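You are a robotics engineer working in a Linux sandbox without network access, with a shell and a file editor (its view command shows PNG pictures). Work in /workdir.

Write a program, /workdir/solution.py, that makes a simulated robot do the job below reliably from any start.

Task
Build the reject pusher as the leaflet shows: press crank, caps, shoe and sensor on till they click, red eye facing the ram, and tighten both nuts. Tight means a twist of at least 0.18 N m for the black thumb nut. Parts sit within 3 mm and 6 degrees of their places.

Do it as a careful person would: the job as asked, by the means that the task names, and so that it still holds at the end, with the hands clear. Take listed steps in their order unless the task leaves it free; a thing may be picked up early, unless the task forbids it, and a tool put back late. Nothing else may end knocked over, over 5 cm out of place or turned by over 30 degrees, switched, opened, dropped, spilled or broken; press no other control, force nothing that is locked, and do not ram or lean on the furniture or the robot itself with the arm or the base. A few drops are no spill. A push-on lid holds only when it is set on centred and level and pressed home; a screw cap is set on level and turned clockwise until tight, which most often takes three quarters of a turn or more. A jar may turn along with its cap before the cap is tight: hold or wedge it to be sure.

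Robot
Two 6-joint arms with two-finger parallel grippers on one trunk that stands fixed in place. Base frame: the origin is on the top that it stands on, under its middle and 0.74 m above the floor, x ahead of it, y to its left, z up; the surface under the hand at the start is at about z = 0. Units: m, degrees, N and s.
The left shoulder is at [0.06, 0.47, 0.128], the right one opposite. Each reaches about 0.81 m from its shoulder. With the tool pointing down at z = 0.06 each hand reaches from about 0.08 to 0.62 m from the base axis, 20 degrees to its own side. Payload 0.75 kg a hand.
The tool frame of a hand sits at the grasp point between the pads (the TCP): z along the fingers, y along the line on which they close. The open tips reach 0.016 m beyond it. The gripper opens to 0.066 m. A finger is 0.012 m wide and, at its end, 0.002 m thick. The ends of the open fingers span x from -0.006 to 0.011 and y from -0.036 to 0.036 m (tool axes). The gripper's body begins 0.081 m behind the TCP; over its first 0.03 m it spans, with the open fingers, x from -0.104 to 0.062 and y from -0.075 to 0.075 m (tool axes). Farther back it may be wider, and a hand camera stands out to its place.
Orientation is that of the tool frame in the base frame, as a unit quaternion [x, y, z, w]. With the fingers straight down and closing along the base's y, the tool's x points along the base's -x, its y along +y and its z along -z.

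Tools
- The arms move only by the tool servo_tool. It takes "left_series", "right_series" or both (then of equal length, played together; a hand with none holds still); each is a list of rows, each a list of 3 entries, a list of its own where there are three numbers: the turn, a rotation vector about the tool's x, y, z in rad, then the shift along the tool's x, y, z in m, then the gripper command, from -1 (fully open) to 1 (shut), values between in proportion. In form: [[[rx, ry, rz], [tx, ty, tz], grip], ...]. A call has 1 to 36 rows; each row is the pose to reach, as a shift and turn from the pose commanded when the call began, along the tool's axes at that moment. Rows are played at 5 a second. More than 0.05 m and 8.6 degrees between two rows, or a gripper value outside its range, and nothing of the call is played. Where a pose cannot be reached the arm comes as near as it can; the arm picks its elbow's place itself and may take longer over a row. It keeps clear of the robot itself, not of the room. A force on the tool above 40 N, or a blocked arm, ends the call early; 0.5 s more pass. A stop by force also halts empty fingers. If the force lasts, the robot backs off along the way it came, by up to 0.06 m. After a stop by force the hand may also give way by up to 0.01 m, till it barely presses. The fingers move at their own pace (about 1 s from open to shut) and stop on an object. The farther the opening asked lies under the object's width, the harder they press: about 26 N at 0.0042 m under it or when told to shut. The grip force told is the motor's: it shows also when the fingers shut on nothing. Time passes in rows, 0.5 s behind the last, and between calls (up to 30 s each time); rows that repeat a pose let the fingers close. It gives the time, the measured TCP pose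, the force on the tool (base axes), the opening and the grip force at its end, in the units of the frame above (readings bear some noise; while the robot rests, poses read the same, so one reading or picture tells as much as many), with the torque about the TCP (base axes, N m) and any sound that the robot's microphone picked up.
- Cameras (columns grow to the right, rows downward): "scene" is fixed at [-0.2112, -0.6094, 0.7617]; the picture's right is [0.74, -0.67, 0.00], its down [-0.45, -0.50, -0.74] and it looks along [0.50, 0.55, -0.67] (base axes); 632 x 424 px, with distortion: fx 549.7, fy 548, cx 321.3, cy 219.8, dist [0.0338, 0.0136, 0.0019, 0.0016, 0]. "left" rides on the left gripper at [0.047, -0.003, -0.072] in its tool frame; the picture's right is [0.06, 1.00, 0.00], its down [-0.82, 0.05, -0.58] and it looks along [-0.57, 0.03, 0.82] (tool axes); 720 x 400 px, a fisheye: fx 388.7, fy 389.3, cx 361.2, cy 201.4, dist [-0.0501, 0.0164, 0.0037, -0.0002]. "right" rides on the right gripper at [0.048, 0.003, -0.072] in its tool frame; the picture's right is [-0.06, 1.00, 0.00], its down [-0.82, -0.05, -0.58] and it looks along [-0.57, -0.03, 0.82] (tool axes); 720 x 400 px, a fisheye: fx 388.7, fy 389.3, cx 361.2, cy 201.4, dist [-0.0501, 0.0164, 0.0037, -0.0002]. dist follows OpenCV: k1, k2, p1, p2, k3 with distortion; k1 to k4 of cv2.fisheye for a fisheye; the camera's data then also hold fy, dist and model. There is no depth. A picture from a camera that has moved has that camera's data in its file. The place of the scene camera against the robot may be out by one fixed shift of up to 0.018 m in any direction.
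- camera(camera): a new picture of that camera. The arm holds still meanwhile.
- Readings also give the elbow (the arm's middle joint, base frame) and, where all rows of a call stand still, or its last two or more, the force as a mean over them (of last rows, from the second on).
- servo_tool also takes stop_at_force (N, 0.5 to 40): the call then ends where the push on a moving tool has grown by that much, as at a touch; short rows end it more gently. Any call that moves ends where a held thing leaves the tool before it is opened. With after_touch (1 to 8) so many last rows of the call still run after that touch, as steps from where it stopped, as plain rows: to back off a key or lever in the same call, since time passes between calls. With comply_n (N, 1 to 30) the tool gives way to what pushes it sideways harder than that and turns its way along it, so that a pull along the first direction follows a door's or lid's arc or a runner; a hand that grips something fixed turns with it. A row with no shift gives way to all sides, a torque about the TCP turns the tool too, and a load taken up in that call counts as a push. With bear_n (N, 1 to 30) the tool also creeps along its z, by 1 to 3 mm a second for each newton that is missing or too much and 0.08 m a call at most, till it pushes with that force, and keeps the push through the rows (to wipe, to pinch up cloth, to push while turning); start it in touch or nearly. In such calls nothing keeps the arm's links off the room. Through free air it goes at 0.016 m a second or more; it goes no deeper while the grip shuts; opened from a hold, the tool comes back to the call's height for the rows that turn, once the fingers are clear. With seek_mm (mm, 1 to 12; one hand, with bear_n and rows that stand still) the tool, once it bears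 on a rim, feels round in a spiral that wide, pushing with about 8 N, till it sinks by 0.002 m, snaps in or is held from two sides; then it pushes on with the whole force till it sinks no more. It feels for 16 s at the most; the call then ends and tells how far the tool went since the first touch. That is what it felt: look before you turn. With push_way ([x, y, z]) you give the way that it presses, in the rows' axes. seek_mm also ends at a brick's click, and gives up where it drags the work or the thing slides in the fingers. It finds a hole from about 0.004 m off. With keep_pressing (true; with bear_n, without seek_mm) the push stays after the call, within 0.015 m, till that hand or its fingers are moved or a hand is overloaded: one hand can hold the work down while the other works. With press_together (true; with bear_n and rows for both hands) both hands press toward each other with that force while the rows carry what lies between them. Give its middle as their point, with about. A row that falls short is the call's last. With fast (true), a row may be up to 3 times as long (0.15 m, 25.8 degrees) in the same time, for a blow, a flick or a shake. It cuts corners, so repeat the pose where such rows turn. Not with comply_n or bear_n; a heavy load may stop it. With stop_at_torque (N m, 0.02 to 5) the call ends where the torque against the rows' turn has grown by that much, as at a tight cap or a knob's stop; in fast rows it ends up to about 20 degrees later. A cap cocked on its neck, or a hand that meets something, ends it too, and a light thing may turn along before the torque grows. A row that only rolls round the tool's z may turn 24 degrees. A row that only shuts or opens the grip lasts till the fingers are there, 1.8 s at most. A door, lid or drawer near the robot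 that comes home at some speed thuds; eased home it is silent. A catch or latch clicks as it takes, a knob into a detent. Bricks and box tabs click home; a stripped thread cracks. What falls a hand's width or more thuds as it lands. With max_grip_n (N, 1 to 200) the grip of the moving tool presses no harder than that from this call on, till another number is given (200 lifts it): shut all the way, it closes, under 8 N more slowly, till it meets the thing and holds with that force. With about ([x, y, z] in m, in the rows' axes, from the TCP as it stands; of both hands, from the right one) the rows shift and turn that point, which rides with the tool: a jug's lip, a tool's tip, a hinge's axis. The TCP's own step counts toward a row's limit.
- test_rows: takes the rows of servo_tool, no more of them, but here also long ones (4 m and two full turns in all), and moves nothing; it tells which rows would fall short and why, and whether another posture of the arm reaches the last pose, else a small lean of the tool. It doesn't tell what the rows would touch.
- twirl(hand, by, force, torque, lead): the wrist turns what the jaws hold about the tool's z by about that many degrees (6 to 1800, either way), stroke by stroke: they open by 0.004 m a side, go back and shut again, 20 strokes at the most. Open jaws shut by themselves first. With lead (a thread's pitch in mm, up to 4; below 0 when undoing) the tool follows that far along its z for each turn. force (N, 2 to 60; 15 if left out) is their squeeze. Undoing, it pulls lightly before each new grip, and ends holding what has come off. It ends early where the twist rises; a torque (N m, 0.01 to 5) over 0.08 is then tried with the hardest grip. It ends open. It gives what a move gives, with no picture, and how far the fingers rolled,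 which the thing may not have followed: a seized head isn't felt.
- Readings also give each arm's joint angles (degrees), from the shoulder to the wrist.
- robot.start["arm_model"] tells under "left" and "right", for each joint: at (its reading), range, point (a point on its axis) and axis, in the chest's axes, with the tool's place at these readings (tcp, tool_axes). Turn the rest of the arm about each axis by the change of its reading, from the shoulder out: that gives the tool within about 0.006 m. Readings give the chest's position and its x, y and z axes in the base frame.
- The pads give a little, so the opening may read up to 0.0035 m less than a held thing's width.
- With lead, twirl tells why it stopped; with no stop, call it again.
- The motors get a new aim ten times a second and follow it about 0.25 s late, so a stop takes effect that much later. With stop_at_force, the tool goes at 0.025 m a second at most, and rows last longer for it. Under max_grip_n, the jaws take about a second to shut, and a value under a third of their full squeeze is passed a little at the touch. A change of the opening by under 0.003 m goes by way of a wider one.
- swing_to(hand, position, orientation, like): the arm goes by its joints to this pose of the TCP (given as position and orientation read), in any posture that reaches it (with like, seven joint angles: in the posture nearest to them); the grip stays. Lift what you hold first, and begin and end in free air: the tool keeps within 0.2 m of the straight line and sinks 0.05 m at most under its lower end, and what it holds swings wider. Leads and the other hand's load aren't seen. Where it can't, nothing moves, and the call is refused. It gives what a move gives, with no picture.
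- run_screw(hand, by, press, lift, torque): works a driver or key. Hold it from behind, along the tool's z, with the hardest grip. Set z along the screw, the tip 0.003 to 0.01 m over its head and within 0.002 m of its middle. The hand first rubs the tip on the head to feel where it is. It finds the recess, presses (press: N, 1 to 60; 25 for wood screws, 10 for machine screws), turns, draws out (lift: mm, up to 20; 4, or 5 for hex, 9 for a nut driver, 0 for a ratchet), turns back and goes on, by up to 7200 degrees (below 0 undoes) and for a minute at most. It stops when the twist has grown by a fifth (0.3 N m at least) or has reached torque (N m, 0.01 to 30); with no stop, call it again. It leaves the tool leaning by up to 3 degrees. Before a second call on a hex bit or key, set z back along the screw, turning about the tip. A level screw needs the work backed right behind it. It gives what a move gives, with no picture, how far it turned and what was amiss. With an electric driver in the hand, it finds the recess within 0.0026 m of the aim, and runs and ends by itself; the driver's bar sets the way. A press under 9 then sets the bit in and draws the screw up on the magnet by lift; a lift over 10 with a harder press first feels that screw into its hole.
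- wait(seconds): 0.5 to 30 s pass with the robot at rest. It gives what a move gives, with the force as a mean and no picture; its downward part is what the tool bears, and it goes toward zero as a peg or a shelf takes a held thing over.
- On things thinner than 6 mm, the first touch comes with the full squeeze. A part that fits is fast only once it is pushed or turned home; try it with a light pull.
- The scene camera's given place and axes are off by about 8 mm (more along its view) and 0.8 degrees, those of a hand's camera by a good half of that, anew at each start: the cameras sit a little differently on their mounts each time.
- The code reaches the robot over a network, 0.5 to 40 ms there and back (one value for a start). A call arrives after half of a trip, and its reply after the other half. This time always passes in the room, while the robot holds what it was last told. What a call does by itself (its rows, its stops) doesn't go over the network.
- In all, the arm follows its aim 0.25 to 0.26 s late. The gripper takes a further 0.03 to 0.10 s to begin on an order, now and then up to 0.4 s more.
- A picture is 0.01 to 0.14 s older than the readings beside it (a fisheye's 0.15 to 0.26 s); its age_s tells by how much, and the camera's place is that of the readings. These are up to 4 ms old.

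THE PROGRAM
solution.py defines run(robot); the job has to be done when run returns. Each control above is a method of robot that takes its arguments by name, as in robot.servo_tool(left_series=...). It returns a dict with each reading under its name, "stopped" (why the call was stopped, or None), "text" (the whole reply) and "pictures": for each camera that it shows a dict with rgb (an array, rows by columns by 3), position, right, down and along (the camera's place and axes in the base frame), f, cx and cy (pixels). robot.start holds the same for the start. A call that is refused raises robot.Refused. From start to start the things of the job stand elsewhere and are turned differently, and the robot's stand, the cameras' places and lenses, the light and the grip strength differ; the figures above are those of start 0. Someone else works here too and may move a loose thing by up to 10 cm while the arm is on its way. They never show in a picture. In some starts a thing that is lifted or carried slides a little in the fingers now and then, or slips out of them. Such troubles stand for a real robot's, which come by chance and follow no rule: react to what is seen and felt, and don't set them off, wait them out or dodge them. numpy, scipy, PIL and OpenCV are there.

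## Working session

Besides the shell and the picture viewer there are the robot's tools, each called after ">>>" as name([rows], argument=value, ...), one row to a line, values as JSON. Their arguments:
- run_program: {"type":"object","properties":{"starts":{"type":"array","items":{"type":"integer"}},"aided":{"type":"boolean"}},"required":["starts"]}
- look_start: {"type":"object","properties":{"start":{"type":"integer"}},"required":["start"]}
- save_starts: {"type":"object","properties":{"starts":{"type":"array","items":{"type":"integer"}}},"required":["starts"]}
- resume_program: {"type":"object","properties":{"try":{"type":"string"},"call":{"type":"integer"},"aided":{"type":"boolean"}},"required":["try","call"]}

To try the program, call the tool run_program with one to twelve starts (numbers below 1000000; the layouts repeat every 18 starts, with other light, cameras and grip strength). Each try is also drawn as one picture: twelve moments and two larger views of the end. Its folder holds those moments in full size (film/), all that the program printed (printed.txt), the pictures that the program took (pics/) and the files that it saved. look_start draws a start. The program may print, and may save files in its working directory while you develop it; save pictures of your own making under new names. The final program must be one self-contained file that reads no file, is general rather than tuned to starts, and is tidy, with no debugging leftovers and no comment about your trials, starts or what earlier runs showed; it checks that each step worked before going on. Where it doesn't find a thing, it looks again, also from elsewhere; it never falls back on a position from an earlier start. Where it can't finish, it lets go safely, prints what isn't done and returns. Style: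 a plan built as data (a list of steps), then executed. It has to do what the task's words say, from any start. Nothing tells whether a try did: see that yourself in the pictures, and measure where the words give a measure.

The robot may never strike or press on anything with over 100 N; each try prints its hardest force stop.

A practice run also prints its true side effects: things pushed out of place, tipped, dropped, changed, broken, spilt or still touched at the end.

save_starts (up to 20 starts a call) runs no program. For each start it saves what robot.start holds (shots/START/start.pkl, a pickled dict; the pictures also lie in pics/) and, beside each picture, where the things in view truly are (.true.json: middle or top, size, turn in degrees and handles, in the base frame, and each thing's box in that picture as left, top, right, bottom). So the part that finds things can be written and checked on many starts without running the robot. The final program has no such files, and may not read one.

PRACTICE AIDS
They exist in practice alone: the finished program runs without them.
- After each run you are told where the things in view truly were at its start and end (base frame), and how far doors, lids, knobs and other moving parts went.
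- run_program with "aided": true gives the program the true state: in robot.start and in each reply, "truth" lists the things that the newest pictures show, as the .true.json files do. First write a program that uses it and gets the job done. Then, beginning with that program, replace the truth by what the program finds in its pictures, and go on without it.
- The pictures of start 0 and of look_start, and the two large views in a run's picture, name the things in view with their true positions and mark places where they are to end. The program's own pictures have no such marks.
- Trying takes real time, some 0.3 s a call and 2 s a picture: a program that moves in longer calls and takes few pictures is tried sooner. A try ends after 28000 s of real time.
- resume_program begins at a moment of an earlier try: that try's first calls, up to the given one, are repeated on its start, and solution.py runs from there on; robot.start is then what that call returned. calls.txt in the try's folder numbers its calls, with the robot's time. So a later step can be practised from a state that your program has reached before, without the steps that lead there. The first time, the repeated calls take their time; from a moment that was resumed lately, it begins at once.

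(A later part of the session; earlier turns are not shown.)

```bash
cd /workdir && cat src/10_head.py src/20_shapes.py src/30_models.py src/35_parts.py
```

```text
"""Builds the reject pusher as its leaflet shows.

The hand cameras find the base and the parts by fitting edge models of them. Each part is
picked up (stood up or passed to the other hand first where need be), lined up with its seat
by sight, pressed or screwed home, and checked. PLAN, near the end, lists the steps.
Lengths are in metres and angles in radians, except in the drawings of the parts (mm).
"""
import re
from collections import Counter
from dataclasses import dataclass, field, replace
from functools import cache, cached_property, lru_cache
from itertools import combinations, pairwise, product

import cv2
import numpy as np
from numpy.linalg import norm
from scipy.linalg import block_diag
from scipy.optimize import least_squares
from scipy.spatial.transform import Rotation

MM = 0.001
DEG = np.pi / 180
X, Y, Z = np.eye(3)


class Setback(Exception):
    """A step went wrong, and may be tried again."""


class Lost(Setback):
    """Something is not where it was last seen, so the table has to be looked over anew."""


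# ---------------------------------------------------------------- poses (4 x 4 matrices)

def pose(axes=np.eye(3), origin=(0, 0, 0)):
    result = np.eye(4)
    result[:3, :3], result[:3, 3] = axes, origin
    return result


def shift(vector):
    return pose(origin=vector)


def turn(vector):
    return pose(cv2.Rodrigues(np.asarray(vector, float))[0])


def inverse(p):
    return pose(p[:3, :3].T, -p[:3, :3].T @ p[:3, 3])


def carry(p, points):
    return np.asarray(points) @ p[:3, :3].T + p[:3, 3]


def twist(six):
    """The pose of a rotation vector followed by a position."""
    return shift(six[3:]) @ turn(six[:3])


def untwist(p):
    return np.r_[Rotation.from_matrix(p[:3, :3]).as_rotvec(), p[:3, 3]]


def unit(v):
    return v / (norm(v, axis=-1, keepdims=True) + 1e-12)


def turned(p, vector, about=None):
    """p turned about one of the outer frame's directions, through its origin or a given point."""
    about = p[:3, 3] if about is None else about
    return shift(about) @ turn(vector) @ shift(-about) @ p


def swing(a, b):
    """The shortest rotation vector that takes direction a to direction b."""
    axis = np.cross(a, b)
    return unit(axis) * np.arctan2(norm(axis), np.dot(a, b))


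def between(a, b):
    """The angle between two directions."""
    return norm(swing(a, b)) if np.dot(unit(a), unit(b)) > -0.999 else np.pi


def heading(v):
    return np.arctan2(v[1], v[0])


def wrap(angle):
    return (angle + np.pi) % (2 * np.pi) - np.pi


def ramp(value, zero, one):
    return np.clip((value - zero) / (one - zero), 0, 1)


# ---------------------------------------------------------------- edge models

def circle(x, y, radius, corners=32):
    angles = np.arange(corners) * 2 * np.pi / corners
    return np.c_[x + radius * np.cos(angles), y + radius * np.sin(angles)]


def oblong(x0, x1, y0, y1):
    (x0, x1), (y0, y1) = sorted([x0, x1]), sorted([y0, y1])
    return np.array([[x0, y0], [x1, y0], [x1, y1], [x0, y1]], float)


def ring(outline, height):
    return np.c_[outline, np.full(len(outline), height)]


@dataclass
class Prism:
    """An anticlockwise outline raised from one height to another (mm)."""
    outline: np.ndarray
    low: float
    high: float
    paint: str
    holes: tuple = ()
    top: np.ndarray = None  # the upper outline, where it tapers
    pieces: tuple = ()      # its convex pieces, where the outline is not convex
    bevel: float = 0.0      # the radius to which its square edges are rounded
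    foot: bool = True       # whether its lower rim shows as an edge
    crown: bool = True      # whether its upper rim does

    def moved(self, at):
        """The same prism at an upright pose."""
        def move(outline):
            return outline @ at[:2, :2].T + at[:2, 3] / MM

        return replace(self, outline=move(self.outline), low=self.low + at[2, 3] / MM, high=self.high + at[2, 3] / MM,
                       holes=tuple(map(move, self.holes)), pieces=tuple(map(move, self.pieces)),
                       top=None if self.top is None else move(self.top))

    def walls(self, outline, stride=1):
        """The lower and the upper corners, and the normal of the wall that follows each."""
        lower = ring(outline, self.low)[::stride]
        upper = ring(outline if self.top is None else self.top, self.high)[::stride]
        return lower, upper, unit(np.cross(np.roll(lower, -1, 0) - lower, upper - lower))

    def edges(self, spacing):
        """Rows of point, direction, the normals of both faces, and whether the edge is rounded."""
        rows = []

        def add(a, b, first, second, rounded=False):
            count = max(1, int(norm(b - a) / spacing + 0.43))
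            for share in (np.arange(count) + 0.5) / count:
                rows.append(np.r_[(a + share * (b - a)) * MM, unit(b - a), first, second, rounded])

        lower, upper, normals = self.walls(self.outline)
        for k in range(len(lower)):
            add(lower[k], upper[k], normals[k - 1], normals[k], len(lower) > 8)
            if self.crown:
                add(upper[k - 1], upper[k], normals[k - 1], Z)
            if self.foot:
                add(lower[k - 1], lower[k], normals[k - 1], -Z)
        for hole in self.holes:
            lower, upper = ring(hole, self.low), ring(hole, self.high)
            for k in range(len(hole)):
                if self.crown:
                    add(upper[k - 1], upper[k], Z, Z)
                if self.foot:
                    add(lower[k], lower[k - 1], -Z, -Z)
        return np.array(rows)

    def hulls(self):
        """Each convex piece as planes (normal, distance)."""
        for piece in self.pieces or [self.outline]:
            lower, _, normals = self.walls(piece, max(1, len(piece) // 16))
            walls = np.c_[normals, np.sum(lower * normals, 1) * MM]
            yield np.vstack([walls, [0, 0, 1, self.high * MM], [0, 0, -1, -self.low * MM]])


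@dataclass
class Mark:
    """A round patch unlike the face near it, which tells how a part lies (mm)."""
    centre: tuple
    normal: np.ndarray
    radii: tuple               # of a circle on the patch and of one on the face
    beside: tuple = (0, 0, 0)  # how far from the patch the second circle is centred


class Shape:
    """A rigid thing made of prisms. Its rests are the directions in it that may point up."""

    def __init__(self, *prisms, spacing=2.0, marks=(), rests=(Z,)):
        self.prisms, self.marks, self.rests = prisms, marks, rests
        self.paint = prisms[0].paint
        rows = [prism.edges(spacing) for prism in prisms]
        self.paints = np.concatenate([[p.paint] * len(r) for p, r in zip(prisms, rows)])
        self.owners = np.concatenate([[k] * len(r) for k, r in enumerate(rows)])
        rows = np.vstack(rows)
        self.points, self.ways, self.first, self.second = np.split(rows[:, :12], 4, 1)
        self.rounded = rows[:, 12] > 0
        self.rims = np.all(self.first == self.second, 1)
        square = np.abs(np.sum(self.first * self.second, 1)) < 0.1
        self.bevels = np.array([prism.bevel * MM for prism in prisms])[self.owners] * square
        hulls = [hull for prism in prisms for hull in prism.hulls()]
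        self.planes = np.vstack(hulls)
        self.starts = np.cumsum([0] + [len(hull) for hull in hulls[:-1]])
        self.least, self.most = self.points.min(0), self.points.max(0)
        self.middle = (self.least + self.most) / 2
        self.radius = norm(self.points - self.middle, axis=1).max()

    def laid(self, up, yaw, foot):
        """Its pose with that direction up and its middle over a point at the height of its foot."""
        at = turn(Z * yaw) @ turn(swing(up + 1e-9 * X, Z))
        return shift(foot - np.r_[carry(at, self.middle)[:2], carry(at, self.points)[:, 2].min()]) @ at

    def hides(self, eye, points):
        """Which points lie behind the shape as seen from the eye (all in its own frame)."""
        rays = points - eye
        room = self.planes[:, 3] - 0.1 * MM - self.planes[:, :3] @ eye
        rate = rays @ self.planes[:, :3].T + 1e-12
        at = room / rate
        enter = np.maximum.reduceat(np.where(rate < 0, at, 0), self.starts, 1)
        leave = np.minimum.reduceat(np.where(rate > 0, at, np.inf), self.starts, 1)
        return np.any((enter < leave) & (enter < 1), 1)

    def gap(self, points):
        """About how far the points lie outside the shape (in its own frame)."""
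        outside = points @ self.planes[:, :3].T - self.planes[:, 3]
        return np.maximum.reduceat(outside, self.starts, 1).min(1)


# ---------------------------------------------------------------- drawings (mm)

def dee(x, radius, flat):
    return np.maximum(circle(x, 0, radius, 16), [-np.inf, -flat])


def pin(x, y, low, high):
    """A bright pin, whose lower half mirrors what it stands on."""
    outline = circle(x, y, 3.8, 24)
    return (Prism(outline, low, low + 7, 'mirror', foot=False, crown=False),
            Prism(outline, low + 7, high, 'grey', foot=False, bevel=0.7))


def cheek(x0, x1, y0, y1, high):
    """A white block beside the ram, with a lead-in on its inner side."""
    outline = oblong(x0, x1, y0, y1)
    return (Prism(outline, 14, high - 2.5, 'white', crown=False),
            Prism(outline, high - 2.5, high, 'white', top=oblong(x0, x1, y0 + np.sign(y0) * 1.8, y1), foot=False))


BASE = Shape(
    Prism(oblong(-140, 140, -60, 60), 3.5, 14, 'plate', bevel=1),
    Prism(oblong(-27.6, 100.25, -12.35, 12.35), 14, 27.9, 'white'),
    Prism(oblong(-105.95, -60.15, -16, 16), 14, 35.2, 'steel', bevel=1.5),
    Prism(dee(-75, 3.85, 2.7), 35.2, 47.2, 'steel', foot=False),
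    Prism(oblong(-33.2, -6.55, 30.9, 51.4), 14, 26.25, 'black', holes=(oblong(-30.2, -9.55, 33.9, 48.4),)),
    *[prism for side in (-1, 1) for prism in (
        *cheek(-7.85, 8.25, 12.7 * side, 20.1 * side, 39.1),
        *cheek(47.3, 77.45, 12.7 * side, 45.15 * side, 48.6),
        Prism(circle(62.45, 31.05 * side, 2.9, 16), 48.6, 66.7, 'steel', foot=False))],
    spacing=2.5)
ANY_TILT = [X * np.sin(tilt) + Z * np.cos(tilt) for tilt in np.linspace(0, np.pi, 7)]
SENSOR = Shape(Prism(oblong(-10, 10, -7, 7), 0, 31.9, 'blue', bevel=1),
               spacing=1, rests=(Z, X, -X, Y, -Y, -Z),
               marks=(Mark((5, 0, 32.6), Z, (0.7, 3.6)), Mark((0, -7.5, 22), -Y, (2, 7))))
CRANK = Shape(Prism(circle(0, 0, 30, 128), 0, 12, 'pink', holes=(dee(0, 4.1, 2.6),)),
              *pin(0, 18, 12, 28),
              spacing=1.5, rests=(Z, -Y, unit(0.3 * Y - Z)), marks=(Mark((0, 18, 23), Z, (2, 9)),))
RAM = Shape(Prism(oblong(-67, 67, -12.05, 12.05), 0, 19.8, 'green', bevel=1.1),
            *pin(-55, 0, 20, 36),
            Prism(oblong(49.1, 59.1, -5, 5), 19.8, 35.9, 'green', bevel=1, foot=False),
            spacing=1.2, rests=(Z, Y, -Y), marks=(Mark((-55, 0, 35), Z, (2, 8), (25, 0, -15)),))
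BRIDGE = Shape(Prism(oblong(-15.05, 15.05, -45, 45), 0, 10, 'white', bevel=0.5,
                     holes=(circle(0, -31, 3.5), circle(0, 31, 3.5))),
               spacing=1.2, rests=(Z, X), marks=(Mark((0, -31, 10), Z, (1.5, 7)), Mark((0, 31, 10), Z, (1.5, 7))))
NUT = Shape(Prism(circle(0, 0, 13, 12), 5.1, 15.2, 'black', holes=(circle(0, 0, 3.1, 12),)),
            Prism(circle(0, 0, 7.3, 12), 0, 5.1, 'steel', holes=(circle(0, 0, 3.1, 12),), crown=False),
            spacing=1, rests=ANY_TILT, marks=(Mark((0, 0, 0), -Z, (5.2, 10)),))
LINK = Shape(Prism(oblong(-50, 50, -9, 9), 0, 8, 'purple', bevel=0.5,
                   holes=(circle(-40, 0, 4.5), circle(40, 0, 4.5))),
             spacing=1.2, rests=(Z, Y))
CAP = Shape(Prism(circle(0, 0, 9, 48), 0, 12.2, 'yellow', holes=(circle(0, 0, 4.1, 24),), crown=False),
            Prism(circle(0, 0, 9, 48), 11.9, 12.9, 'yellow', bevel=0.9, foot=False),
            spacing=1, rests=ANY_TILT, marks=(Mark((0, 0, 0), -Z, (2, 6.5)),))
SHOE_OUTLINE = np.array([(-19, -26), (19, -26), (19, -21), (4.15, 0), (19, 21), (19, 26), (-19, 26)])
SHOE = Shape(Prism(SHOE_OUTLINE, 0, 20, 'pink', holes=(oblong(-12.25, -1.75, -5.25, 5.25),),
                   pieces=(SHOE_OUTLINE[:4], SHOE_OUTLINE[3:], oblong(-19, 4.15, -26, 26))),
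             spacing=1.2, rests=(Z, X, -X, Y))
BOARD = Shape(Prism(oblong(-105, 105, -85, 85), 0, 8, 'wood', foot=False), spacing=5)
MOTOR = Shape(Prism(oblong(-138, -105, -12.5, 12.5), 14, 38, 'steel'), spacing=4)
MAST = Shape(Prism(circle(0, 0, 52, 16), 0, 45, 'steel'), Prism(circle(0, 0, 42, 16), 45, 110, 'black'),
             Prism(circle(0, 0, 25, 16), 110, 400, 'blue'), spacing=15)
ARM_FOOT = Shape(Prism(circle(0, 0, 108, 16), 0, 6, 'black'), Prism(circle(0, 0, 94, 16), 6, 120, 'black'),
                 Prism(circle(0, 0, 76, 16), 120, 160, 'black'), spacing=10)


def leaflet(width):
    sides = -width / 2, width / 2
    return Shape(Prism(oblong(-3, 193, *sides), 0, 270, 'white', top=oblong(122, 145, *sides)), spacing=10)


@cache
def fingers(gap):
    """The tapering ends of both fingers in the tool frame, at an opening in mm."""
    return Shape(*[Prism(oblong(-18.2, 17.7, side * (gap / 2 + 4.65), side * (gap / 2 + 23)), -30.8, 15.8, 'black',
                         top=oblong(-1.3, 8.7, side * gap / 2, side * (gap / 2 + 1.6)), foot=False)
                   for side in (-1, 1)], spacing=1.5)


@cache
def knuckles(gap):
    return Shape(*[Prism(oblong(-wide, wide, side * (gap / 2 + 4.65), side * (gap / 2 + 24)), low, high, 'black',
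                         top=oblong(-slim, slim, side * (gap / 2 + 4.65), side * (gap / 2 + 24)))
                   for side in (-1, 1) for wide, slim, low, high in ((27, 20, -40, -30.8), (27, 27, -81, -40))],
                 spacing=6)


PALM = Shape(Prism(oblong(-27, 27, -75, 75), -111, -81, 'black'),
             Prism(oblong(27, 62, -12, 12), -90, -72, 'black', top=oblong(27, 52, -12, 12)),
             Prism(oblong(-108, -27, -28, 28), -140, -83, 'black', top=oblong(-100, -27, -28, 28)),
             Prism(circle(0, 0, 62, 8), -250, -125, 'black'), spacing=12)


# ---------------------------------------------------------------- the parts and their seats

PAD = np.array([3.5, 0, 12]) * MM  # the point of the tool that takes hold, near the fingertips
ALL_ROUND = range(0, 360, 15)
LEANS = [0] + [side * lean for lean in (15, 30, 37, 45, 53, 60, 75, 90) for side in (-1, 1)]


@dataclass
class Pinch:
    """A place to take a part: a point (mm), the headings of the hand (degrees) and the width (mm)."""
    point: tuple
    headings: tuple
    width: float
    spare: bool = False  # good only for moving the part to a better spot


@dataclass
class Grip:
    at: np.ndarray  # the tool in the part's frame
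    width: float
    lean: float
    spare: bool
    cost: float


@dataclass(eq=False)
class Part:
    name: str
    shape: Shape
    seat: np.ndarray              # its pose on the base when mounted
    entry: float                  # how far above the seat it first meets its pins or walls
    pinches: tuple
    twins: tuple = (0,)           # the turns (degrees) that leave it the same
    holes: tuple = ((0, 0, 0),)   # its points that have to be lined up (mm)
    turns: bool = False           # whether it is held on its axis, to be turned
    topple: float = 20 * DEG      # the tilt from which it safely settles when let go

    @cached_property
    def grips(self):
        pad = PAD * [not self.turns, 1, 1]
        return [Grip(shift(np.array(pinch.point) * MM + Z * rise * MM) @ turn(Z * way * DEG) @ turn(Y * lean * DEG)
                     @ DOWN @ shift(-(PAD if lean else pad)), pinch.width * MM, abs(lean) * DEG,
                     pinch.spare or abs(lean) > (0 if self.turns else 30), 0.3 * rise + 0.25 * rank)
                for rank, pinch in enumerate(self.pinches)
                for way, lean, rise in product(pinch.headings, LEANS, (0, 2.5))]


def seat(x, y, z, yaw=0.0):
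    return shift(np.array([x, y, z]) * MM) @ turn(Z * yaw * DEG)


ALONG, ACROSS = (0, 180), (90, 270)
PARTS = {part.name: part for part in (
    Part('sensor', SENSOR, seat(-19.9, 41.15, 18), 8.2 * MM,
         (Pinch((0, 0, 22), ALONG, 14.5), Pinch((0, 0, 22), ACROSS, 20)),
         holes=((-10, 0, 0), (10, 0, 0)), topple=8 * DEG),
    Part('crank', CRANK, seat(-75, 0, 36), 11.2 * MM,
         (Pinch((0, 0, 6.5), ALL_ROUND, 60), Pinch((0, 18, 19), ALL_ROUND[::2], 8, spare=True))),
    Part('ram', RAM, seat(57.95, 0, 28), 20.5 * MM,
         (Pinch((-30, 0, 10), ALONG, 24), Pinch((0, 0, 10), ALONG, 24, spare=True),
          Pinch((35, 0, 10), ALONG, 24, spare=True), Pinch((54.1, 0, 29), ACROSS, 10, spare=True),
          Pinch((-55, 0, 29), ACROSS, 8, spare=True)), holes=((-55, 0, 0), (10, 0, 0))),
    Part('bridge', BRIDGE, seat(62.45, 0, 48.5), 18.1 * MM,
         (Pinch((0, 0, 6.5), ACROSS, 30), Pinch((0, -25, 6.5), ACROSS, 30, spare=True),
          Pinch((0, 25, 6.5), ACROSS, 30, spare=True)), ALONG, ((0, -31, 0), (0, 31, 0))),
    *[Part(name, NUT, seat(62.45, y, 58.4), 8.2 * MM, (Pinch((0, 0, 9), ALL_ROUND, 25.5),), ALL_ROUND[::2],
           turns=True, topple=15 * DEG)
      for name, y in (('first nut', 31.05), ('second nut', -31.05))],
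    Part('link', LINK, seat(-36.03, 9, 48, -13), 16 * MM,
         (Pinch((0, 0, 5), ALONG, 18),), ALONG, ((-40, 0, 0), (40, 0, 0))),
    *[Part(name, CAP, seat(x, y, 56.5), 7.5 * MM, (Pinch((0, 0, 8), ALL_ROUND, 18),), ALL_ROUND)
      for name, x, y in (('crank cap', -75, 18), ('ram cap', 2.95, 0))],
    Part('shoe', SHOE, seat(119.05, 0, 48), 16 * MM,
         (Pinch((-7, 0, 11), ALONG, 52), Pinch((-5.5, 0, 11), ACROSS, 27, spare=True)), holes=((-7, 0, 0),)))}
RAM_PIN = replace(PARTS['ram'], pinches=PARTS['ram'].pinches[-1:])


@cache
def built(names):
    """The base with these parts on it, as one shape."""
    return Shape(*BASE.prisms, *[prism.moved(PARTS[name].seat) for name in names for prism in PARTS[name].shape.prisms],
                 spacing=2.5)
```

```bash
cd /workdir && cat src/50_arm.py src/60_plan.py
```

```text
# ---------------------------------------------------------------- the arms

OPEN = 0.066
DOWN = pose(np.diag([-1.0, 1, -1]))
ELBOW, FOREARM, WRIST = np.array([0.05955, 0, 0.3]), 0.3, 0.1997
JOINT_AXES = (Z, Y, Y, Z, Y, Z)
JOINT_LINKS = (0 * Z, ELBOW, FOREARM * Z, 0 * Z, 0 * Z, WRIST * Z)
JOINT_RANGES = np.array([[-150, -18, 42, -80, 12, -168], [150, 64, 152, 80, 121, 168]]) * DEG
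STIFFNESS = np.array([160, 250, 320, 50, 100, 15])              # N m per radian
SLACK = np.array([0.15, 0.35, 0.48, 0.11, 0.25, 0.17]) * DEG    # how far friction holds a joint back
SAG = np.array([0, 0, 0.42, 0, 0, 0]) * DEG                     # how far weight pulls it
SHOULDER_SLACK, SHOULDER_SAG = 1.7 * DEG, 2.8 * DEG             # more of both for each metre of reach


class Arm:
    """One arm. Its poses are true ones: the readings, mended by the joint offsets found by sight."""

    def __init__(self, robot, side):
        self.robot, self.side = robot, side
        self.sign = 1 if side == 'left' else -1
        self.shoulder = np.array([0.06, 0.47 * self.sign, 0.128])
        self.mount = pose(Rotation.from_euler('ZYZ', [176.56 * self.sign, 35.09, -90.03], True).as_matrix(),
                          [0.0475, -0.0028 * self.sign, -0.07205])
        self.offsets = np.zeros(6)
        self.slack, self.sag = SLACK.copy(), SAG.copy()
        self.grip = -1.0
        self.gains = np.ones(3)
        self.home = shift([0.34, 0.39 * self.sign, 0.25]) @ DOWN
        self.load = None  # the shape that the hand holds, and its pose in the tool frame
        self.clicked = False
        self.note(robot.start)
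        self.command = self.joints

    def note(self, reply):
        self.reply = reply
        for sound in re.findall('snap|click|pop', reply['text'].partition('heard:')[2]):
            self.clicked = sound != 'pop'
        self.joints = self.solve(pose(Rotation.from_quat(self.reading('orientation')).as_matrix(),
                                      self.reading('position')))
        return reply

    def reading(self, name):
        return self.reply[f'{self.side}_{name}']

    def find_camera(self):
        """Learns the camera's colour cast, and its place from where it shows the fingers."""
        view = View(self.picture(), self.mount)
        colours = view.rgb[(view.rgb.min(2) > 40) & (view.rgb.max(2) < 240)]
        self.gains = 1 / np.median(colours / colours.mean(1, keepdims=True), 0)
        guesses = [shift(self.mount[:3, 2] * depth * MM) for depth in range(-15, 16, 3)]
        found = hunt(fingers(round(self.gap / MM)), guesses, view, 45, leeway(0.35, 4), belief=pose())
        if found.score < 0.5:
            raise Setback(f'the {self.side} camera does not show the fingers clearly')
        self.mount = inverse(found.at) @ self.mount

    def frames(self, joints):
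        """Each joint's frame, and last that of the tool."""
        frames = [shift(self.shoulder)]
        for axis, link, angle in zip(JOINT_AXES, JOINT_LINKS, joints):
            frames.append(frames[-1] @ turn(axis * angle) @ shift(link))
        return frames

    def forward(self, joints):
        return self.frames(joints)[-1]

    def solve(self, tool):
        wrist = tool[:3, 3] - tool[:3, 2] * WRIST - self.shoulder
        upper, kink = norm(ELBOW), np.arctan2(ELBOW[0], ELBOW[2])
        bend = np.arccos(np.clip((wrist @ wrist - upper ** 2 - FOREARM ** 2) / (2 * upper * FOREARM), -1, 1))
        lean = (np.arctan2(norm(wrist[:2]), wrist[2])
                - np.arctan2(FOREARM * np.sin(bend), upper + FOREARM * np.cos(bend)))
        hand = turn(-Y * (lean + bend)) @ turn(-Z * heading(wrist)) @ tool
        return np.array([heading(wrist), lean - kink, bend + kink, heading(hand[:2, 2]),
                         np.arccos(np.clip(hand[2, 2], -1, 1)), np.arctan2(hand[2, 1], -hand[2, 0])])

    def nearest(self, tool):
        """The allowed joint angles that come nearest to a pose."""
        return np.clip(self.solve(tool), *JOINT_RANGES)

    def strain(self, tool):
        """How awkward a pose is for the arm; infinite where it is out of reach."""
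        joints = self.solve(tool)
        spare = np.minimum(joints - JOINT_RANGES[0], JOINT_RANGES[1] - joints)
        return np.inf if spare.min() < 0 else np.sum(ramp(spare, 15 * DEG, 0) ** 2) + 0.03 * joints[5] ** 2

    def rates(self):
        """How the tool turns and shifts with each joint (6 x 6)."""
        *frames, tool = self.frames(self.joints + self.offsets)
        axes = np.array([frame[:3, :3] @ axis for frame, axis in zip(frames, JOINT_AXES)])
        return np.c_[axes, np.cross(axes, tool[:3, 3] - np.array(frames)[:, :3, 3])].T

    @property
    def tool(self):
        return self.forward(self.joints + self.offsets)

    def reset(self, tool):
        """Swings to a pose in free air, which leaves no doubt about what is commanded."""
        self.command = self.solve(tool) - self.offsets
        aim = self.forward(self.command)
        self.note(self.robot.swing_to(hand=self.side, position=aim[:3, 3].tolist(),
                                      orientation=Rotation.from_matrix(aim[:3, :3]).as_quat().tolist(),
                                      like=self.reading('joint angles')))

    def shies(self, tools, gap):
        """Whether the robot would refuse these poses, give or take a little, as too near the arm's own foot."""
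        inward = (self.shoulder - tools[0][:3, 3]) * [1, 1, 0]
        if norm(inward) > 0.21:
            return False
        aims = [self.forward(self.solve(shift((unit(inward) - Z) * 4 * MM) @ tool) - self.offsets) for tool in tools]
        rows = [untwist(inverse(self.forward(self.command)) @ aim) for aim in aims]
        return "robot's body" in self.robot.test_rows(**self.series(rows, grip_for(gap)))['text']

    def lead(self, joints, ways):
        """How far the command has to be ahead of joints that move these ways (-1 to 1 each)."""
        lead = ways * self.slack - self.sag
        reach = norm((self.frames(joints)[3][:3, 3] - self.shoulder)[:2])
        lead[1] += (ways[1] * SHOULDER_SLACK - SHOULDER_SAG) * reach
        return lead

    def series(self, rows, grip):
        return {f'{self.side}_series': [[row[:3], row[3:], grip] for row in np.round(rows, 7).tolist()]}

    def send(self, rows, command, **options):
        """Plays rows, each a turn and a shift, that end at these commanded joint angles."""
        reply = self.note(self.robot.servo_tool(**self.series(rows, self.grip), **options))
        self.command = self.joints if reply['stopped'] else command
        if reply['stopped'] or 'out of reach' in reply['text']:
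            raise Setback(reply['stopped'] or f'the {self.side} arm fell short')

    def play(self, commands):
        """Sends commanded joint angles as rows."""
        steps = [self.command]
        for command in commands:
            change = untwist(inverse(self.forward(steps[-1])) @ self.forward(command))
            count = int(max(norm(change[:3]) / (8 * DEG), norm(change[3:]) / 0.046)) + 1
            steps += list(np.linspace(steps[-1], command, count + 1)[1:])
        for first in range(1, len(steps), 36):
            back, batch = inverse(self.forward(self.command)), steps[first:first + 36]
            self.send([untwist(back @ self.forward(step)) for step in batch], batch[-1])

    def roll(self, by, **options):
        """Turns the last joint alone; clockwise as seen from above where the angle is positive."""
        angles = np.linspace(0, by, int(abs(by) / (22 * DEG)) + 2)
        rows = [[0, 0, angle, 0, 0, 0] for angle in [*angles[1:], by]]
        self.send(rows, self.command + by * np.eye(6)[5], **options)

    def follow(self, path, free=True):
        """Moves through true joint angles. In free air, learns from where the joints come to rest."""
        before = self.joints
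        ways, commands = np.zeros(6), []
        for joints in np.array(path) - self.offsets:
            ways = np.clip(ways + (joints - before) / (0.1 * SLACK), -1, 1)
            commands.append(joints + self.lead(joints, ways))
            before = joints
        self.play(commands + commands[-1:] * 2)
        if free:
            if 'leant on' in self.reply['text']:
                raise Setback(f'the {self.side} arm touched something')
            short = np.clip(before - self.joints, -0.5 * DEG, 0.5 * DEG) * (np.abs(ways) > 0.9)
            self.sag -= 0.12 * short
            self.slack = np.clip(self.slack + 0.08 * ways * short, 0.3 * SLACK, 2 * SLACK)

    def line(self, start, goal, pace):
        """Joint angles along a straight line that starts and ends gently."""
        change = untwist(inverse(start) @ goal)
        count = int(1.5 * max(norm(change[:3]) / (6 * DEG), norm(change[3:]) / pace)) + 1
        return [self.nearest(start @ twist(change * share)) for share in eased(count)]

    def glide(self, goal, pace=0.012, free=True):
        self.follow(self.line(self.tool, goal, pace), free)

    def settle(self, goal, within, points=(PAD,)):
        """Moves to a pose and mends it till these points of the tool are about that near their places.

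        Each move ends a little off by chance, so less is asked each time. Tells whether it got there.
        """
        for count in range(9):
            miss = norm((carry(goal, points) - carry(self.tool, points)) * [1, 1, 0.6], axis=1).max()
            askew = norm(untwist(inverse(goal) @ self.tool)[:3])
            if max(miss / within, askew / DEG) < 1 + 0.2 * count:
                return True
            if count > 1 and miss > 5 * MM:
                break
            self.glide(goal)
        return False

    def lower(self, goal):
        """Goes down toward a pose till something clicks, in steps so short that it only rests on what it meets."""
        self.clicked, stalls = False, 0
        while stalls < 2 and not self.clicked and (height := self.tool[2, 3]) > goal[2, 3] + 0.6 * MM:
            self.glide(shift(Z * max(height - goal[2, 3] - 3 * MM, 0)) @ goal, 2 * MM, free=False)
            stalls = stalls + 1 if height - self.tool[2, 3] < 1 * MM else 0

    def push(self, force):
        """Bears straight down with about that force on what the tool already touches."""
        rates = self.rates()
        ways = np.clip(np.linalg.solve(rates, np.r_[0 * Z, -Z]) * 5, -1, 1) * (force > 0)
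        full = self.joints + self.lead(self.joints, ways) + rates[3:].T @ (-force * Z) / STIFFNESS
        self.play(list(np.linspace(self.command, full, 4)[1:]) + [full] * 2)

    @property
    def gap(self):
        return self.reading('gripper_width')

    def set_fingers(self, gap):
        self.grip = grip_for(gap)
        self.play([self.command] * 2)

    def release(self, gap):
        """Stops bearing down, so that the hand does not sink, and opens the fingers."""
        self.push(0)
        self.set_fingers(gap)

    def sweep(self, stops):
        """Joint angles from each set to the next, starting and ending gently."""
        path = []
        for start, goal in pairwise(stops):
            change = untwist(inverse(self.forward(start)) @ self.forward(goal))
            rows = max(norm(change[3:]) / 0.04, norm(change[:3]) / (8 * DEG), np.abs(goal - start).max() / (12 * DEG))
            path += [start + (goal - start) * share for share in eased(int(1.5 * rows + 0.99))]
        return path or stops[-1:]

    @property
    def carried(self):
        """The load as a list of solids."""
        return [(self.load[0], self.tool @ self.load[1])] if self.load else []

    def picture(self):
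        return self.robot.camera(camera=self.side)['pictures'][self.side]

    def look(self):
        view = View(self.picture(), self.tool @ self.mount, self.gains)
        view.block(hand(self.tool, self.gap)[:2])
        return view


def grip_for(gap):
    return float(np.clip(1 - 2 * gap / OPEN, -1, 1))


def hand(tool, gap):
    """The solids of a hand at a pose and an opening."""
    gap = round(gap / MM)
    return [(fingers(gap), tool), (knuckles(gap), tool), (PALM, tool)]


def eased(count):
    shares = np.arange(1, count + 1) / count
    return shares * shares * (3 - 2 * shares)


# ---------------------------------------------------------------- planning grips and paths

HALF_WIDTH = 0.59        # the hands stay within the robot's own width
CRUISE = 0.09            # fingertips and loads travel above this height
STEEPEST = 56 * DEG      # the most that a hand may tilt near the table
STEADY_ELBOW = 57 * DEG  # with its elbow bent less, an arm moves less exactly


class Room:
    """The solids that a hand and its load have to keep clear of, less what they may be grazed by."""

    def __init__(self, solids, graze=0.0):
        self.graze = graze
        self.solids = [(shape, inverse(at), carry(at, shape.points)) for shape, at in solids]
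        self.boxes = np.array([(points.min(0), points.max(0)) for _, _, points in self.solids]).reshape(-1, 2, 3)

    def gap(self, shape, at):
        """How near a solid comes to the others, the table or the sides; 0.02 at the most."""
        points = carry(at, shape.points)
        low, high = points.min(0) - 0.02, points.max(0) + 0.02
        least = min(0.02, points[:, 2].min(), HALF_WIDTH - np.abs(points[:, 1]).max())
        for k in np.flatnonzero(np.all((self.boxes[:, 0] < high) & (self.boxes[:, 1] > low), 1)):
            if least < 0:
                break
            other, into, edges = self.solids[k]
            edges = edges[np.all((edges > low) & (edges < high), 1)]
            least = min(least, self.graze + other.gap(carry(into, points)).min(),
                        self.graze + shape.gap(carry(inverse(at), edges)).min(initial=1))
        return least

    def fits(self, tool, opening, margin):
        """Whether a hand has room; its bulky parts need more than its fingertips."""
        return all(self.gap(*solid) >= margin + more
                   for solid, more in zip(hand(tool, opening)[::-1], (7 * MM, 3 * MM, 0)))

    def free_spots(self):
        """Points of the bare table, and how much room there is around each."""
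        spots = np.array(list(product(np.arange(0.06, 0.47, 0.025), np.arange(-0.45, 0.46, 0.025), [0])))
        room = np.min([shape.gap(carry(into, spots + 5 * MM * Z)) for shape, into, _ in self.solids], 0)
        return spots[room > 0.03], room[room > 0.03]


@dataclass
class Move:
    """How a part gets from where it lies to a target."""
    arm: Arm
    grip: Grip
    opening: float
    target: np.ndarray = None
    seat: np.ndarray = None  # the target in the base's frame, where it is the part's seat


def drawn_back(shape, grip, by):
    """The grip moved back along the fingers, till their tips are that far clear of the part around them."""
    points = carry(inverse(grip.at), shape.points)
    return grip.at @ shift(Z * (points[np.abs(points[:, 0]) < 0.022, 2].min() - 0.016 - by))


def slant(tool):
    """The cost of a hand's tilt."""
    return (np.arccos(min(-tool[2, 2], 1)) / (25 * DEG)) ** 2 if -tool[2, 2] > np.cos(STEEPEST) else np.inf


def effort(arm, shape, grip, at):
    """How awkward it is to take or leave a part at a pose; infinite where the arm can't."""
    tool = at @ grip.at
    if slant(tool) == np.inf or (strain := arm.strain(tool)) == np.inf:
        return np.inf
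    strains = strain, arm.strain(at @ drawn_back(shape, grip, 6 * MM)), arm.strain(shift(0.026 * Z) @ tool)
    return 0.5 * max(strains) + slant(tool)


def has_room(room, shape, grip, at, opening, margin):
    """Whether the hand can come in at that opening and close."""
    tools = [at @ grip.at, at @ drawn_back(shape, grip, -4 * MM), at @ drawn_back(shape, grip, 12 * MM)]
    return (all(room.fits(tool, opening, margin) for tool in tools)
            and all(room.fits(tools[0], gap, margin) for gap in (grip.width, (grip.width + opening) / 2)))


def ways_to_take(arms, room, part, at, shunned=()):
    """The moves that can pick a part up, as yet without targets, each with its cost; the cheapest first."""
    found = []
    options = [(effort(arm, part.shape, grip, at) + grip.cost
                + sum(ramp(norm(untwist(inverse(grip.at) @ bad.at)), 0.7, 0) for bad in shunned), arm, grip)
               for arm, grip in product(arms, part.grips)]
    for cost, arm, grip in sorted(options, key=lambda option: option[0]):
        if cost == np.inf or len(found) >= 150:
            break
        for more, margin, price in ((20, 2.4, 0), (20, 0.6, 0.3), (10, 2.4, 0.5), (8, 0.6, 1.2)):
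            opening = min(OPEN, grip.width + more * MM)
            if (has_room(room, part.shape, grip, at, opening, margin * MM)
                    and not arm.shies([at @ drawn_back(part.shape, grip, 0.025), at @ grip.at], opening)):
                found.append((cost + price, Move(arm, grip, opening)))
                break
    return sorted(found, key=lambda option: option[0])


def way_to_seat(takes, room, part, base, nearest):
    """The cheapest of the moves that can bring the part to its seat, if any can."""
    options = []
    for (cost, move), twin in product(takes, part.twins):
        seat = part.seat @ turn(Z * twin * DEG)
        steady = move.arm is nearest or move.arm.solve(base @ seat @ move.grip.at)[2] > STEADY_ELBOW
        if steady and not move.grip.spare:
            looks_away = (seat @ move.grip.at)[:2, 0] @ -seat[:2, 3] / 0.25
            options.append((cost + looks_away + 1.5 * effort(move.arm, part.shape, move.grip, base @ seat), move, seat))
    options = sorted((option for option in options if option[0] < np.inf), key=lambda option: option[0])
    for margin, (_, move, seat) in product((2 * MM, 0.6 * MM), options[:200]):
        if has_room(room, part.shape, move.grip, base @ seat, min(OPEN, move.grip.width + 7 * MM), margin):
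            return Move(move.arm, move.grip, move.opening, base @ seat, seat)
    return None


def laying(part, grip, up):
    """The pose in which a grip can leave the part on a bare table to settle with that side up, if there is one."""
    back = -grip.at[:3, 2]
    up = max((carry(turn(Z * twin * DEG), up) for twin in part.twins), key=back.dot)
    tip = np.clip(between(up, back) - 30 * DEG, 0, part.topple)
    if between(up, back) - tip > STEEPEST:
        return None
    at = part.shape.laid(carry(turn(unit(swing(up, back)) * tip), up), 0, 0 * Z)
    return at if has_room(Room([]), part.shape, grip, at, min(OPEN, grip.width + 0.02), 0.3 * MM) else None


def way_to_spot(takes, room, part, up, taker, near):
    """A move that sets the part down with that side up, well in reach of the arm that takes it next."""
    spots, around = room.free_spots()
    reach = norm(spots[:, :2] - taker.shoulder[:2], axis=1)
    prices = (25 * np.maximum(np.abs(reach - 0.39) - 0.08, 0) + 2 * norm(spots - near, axis=1)
              + 1.5 * ramp(around, part.shape.radius + 0.04, 0.03) + ramp(spots[:, 0], 0.14, 0.06))
    layings = [(cost, move, at) for cost, move in takes if (at := laying(part, move.grip, up)) is not None]
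    layings.sort(key=lambda option: option[0] + slant(option[2] @ option[1].grip.at))
    options = []
    for (cost, move, at), yaw in product(layings[:12], ALL_ROUND[::2]):
        foot, at = move.arm.shoulder * [1, 1, 0], turn(Z * yaw * DEG) @ at
        radii = np.round(norm(spots - foot, axis=1) / 0.02) * 0.02
        for radius in set(radii[radii < 0.7]):
            total = cost + effort(move.arm, part.shape, move.grip, shift(foot + radius * X) @ at)
            options += [(total + prices[k], move, at, spots[k]) for k in np.flatnonzero(radii == radius)
                        if total < np.inf]
    sequels = [grip for grip in part.grips * bool(options)
               if up[2] > 0.99 or (at := laying(part, grip, Z)) is not None and slant(at @ grip.at) < 3.5]
    for _, move, at, spot in sorted(options, key=lambda option: option[0])[:2500]:
        target = shift(spot) @ turn(Z * heading(spot - move.arm.shoulder)) @ at

        def works(arm, grip, most, margin):
            return (effort(arm, part.shape, grip, target) < most
                    and has_room(room, part.shape, grip, target, min(OPEN, grip.width + 0.02), margin))

        if (room.gap(part.shape, shift(0.012 * Z) @ target) > 0.011 and works(move.arm, move.grip, np.inf, 0.3 * MM)
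                and any(works(taker, grip, 3.8, 1.5 * MM) for grip in sequels)):
            return Move(move.arm, move.grip, move.opening, target)
    return None


def way_through(arm, room, goal):
    """Joint angles that take the hand and its load over everything to a pose."""
    def solids(joints):
        tool = arm.forward(joints)
        return hand(tool, arm.gap) + ([(arm.load[0], tool @ arm.load[1])] if arm.load else [])

    def gap(joints):
        return min(room.gap(*solid) for solid in solids(joints))

    def raised(joints, height):
        for _ in range(2):
            lowest = min(carry(at, shape.points)[:, 2].min() for shape, at in solids(joints))
            joints = arm.nearest(shift(Z * max(height - lowest, 0)) @ arm.forward(joints))
        return joints

    def is_clear(joints, needed):
        """Near either end of the way, no more room is asked than there is at that end."""
        here = arm.forward(joints)[:3, 3]
        return gap(joints) >= min(needed, *[min(there, 0.7 * there) - 1 * MM + 0.2 * max(norm(here - point) - 0.05, 0)
                                            for there, point in ends])

    start, end = arm.joints + arm.offsets, arm.nearest(goal)
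    ends = [(gap(joints), arm.forward(joints)[:3, 3]) for joints in (start, end)]
    home = arm.solve(arm.home)
    first, last = [np.r_[joints[0], home[1:5], joints[5]] for joints in (start, end)]
    at_home = [np.r_[home[:5], joints[5]] for joints in (start, end)]
    detours = [], [first], [last], [first, last], at_home, [first, *at_home], [*at_home, last]
    for needed, via, height in product((0.012, 0.004), detours, (CRUISE, 0.16, 0)):
        path = arm.sweep([start, raised(start, height), *via, raised(end, height), end])
        if all(is_clear(joints, needed) for joints in path):
            return path
    raise Setback(f'the {arm.side} arm has no free way')


def viewpoints(arm, room, point, distance, count):
    """Tool poses from which the camera sees a point from well apart, in an easy order."""
    aim = turn(-Y * 19 * DEG)[:3, 2]
    options = []
    for yaw, pitch, roll, farther in product(ALL_ROUND, (-15, 0, -30, 20), (0, -22, 22), (0, 0.05, 0.11)):
        axes = turn(Z * yaw * DEG) @ turn(Y * pitch * DEG) @ turn(X * roll * DEG) @ DOWN
        tool = shift(point) @ axes @ shift(-arm.mount[:3, 3] - aim * (distance + farther))
        cost = 0.3 * arm.strain(tool) + abs(pitch + 15) / 60 + abs(roll) / 90 + farther * 10
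        if cost < np.inf and tool[2, 3] > 0.075:
            options.append((cost, tool, axes[:3, :3] @ aim))
    chosen = []
    while options and len(chosen) < count:
        options.sort(key=lambda option: -option[0] - sum(4 * ramp(option[2] @ ray, 0.72, 1) for _, _, ray in chosen))
        while options:
            option = options.pop()
            eye = (option[1] @ arm.mount)[:3, 3]
            if room.fits(option[1], OPEN, 0.012) and not any(
                    shape.hides(carry(into, eye), carry(into, [point + 0.03 * unit(eye - point)]))
                    for shape, into, _ in room.solids):
                chosen.append(option)
                break
    tools = sorted((tool for _, tool, _ in chosen), key=lambda tool: arm.solve(tool)[5])
    return tools[::-1] if arm.joints[5] > 0 else tools
```

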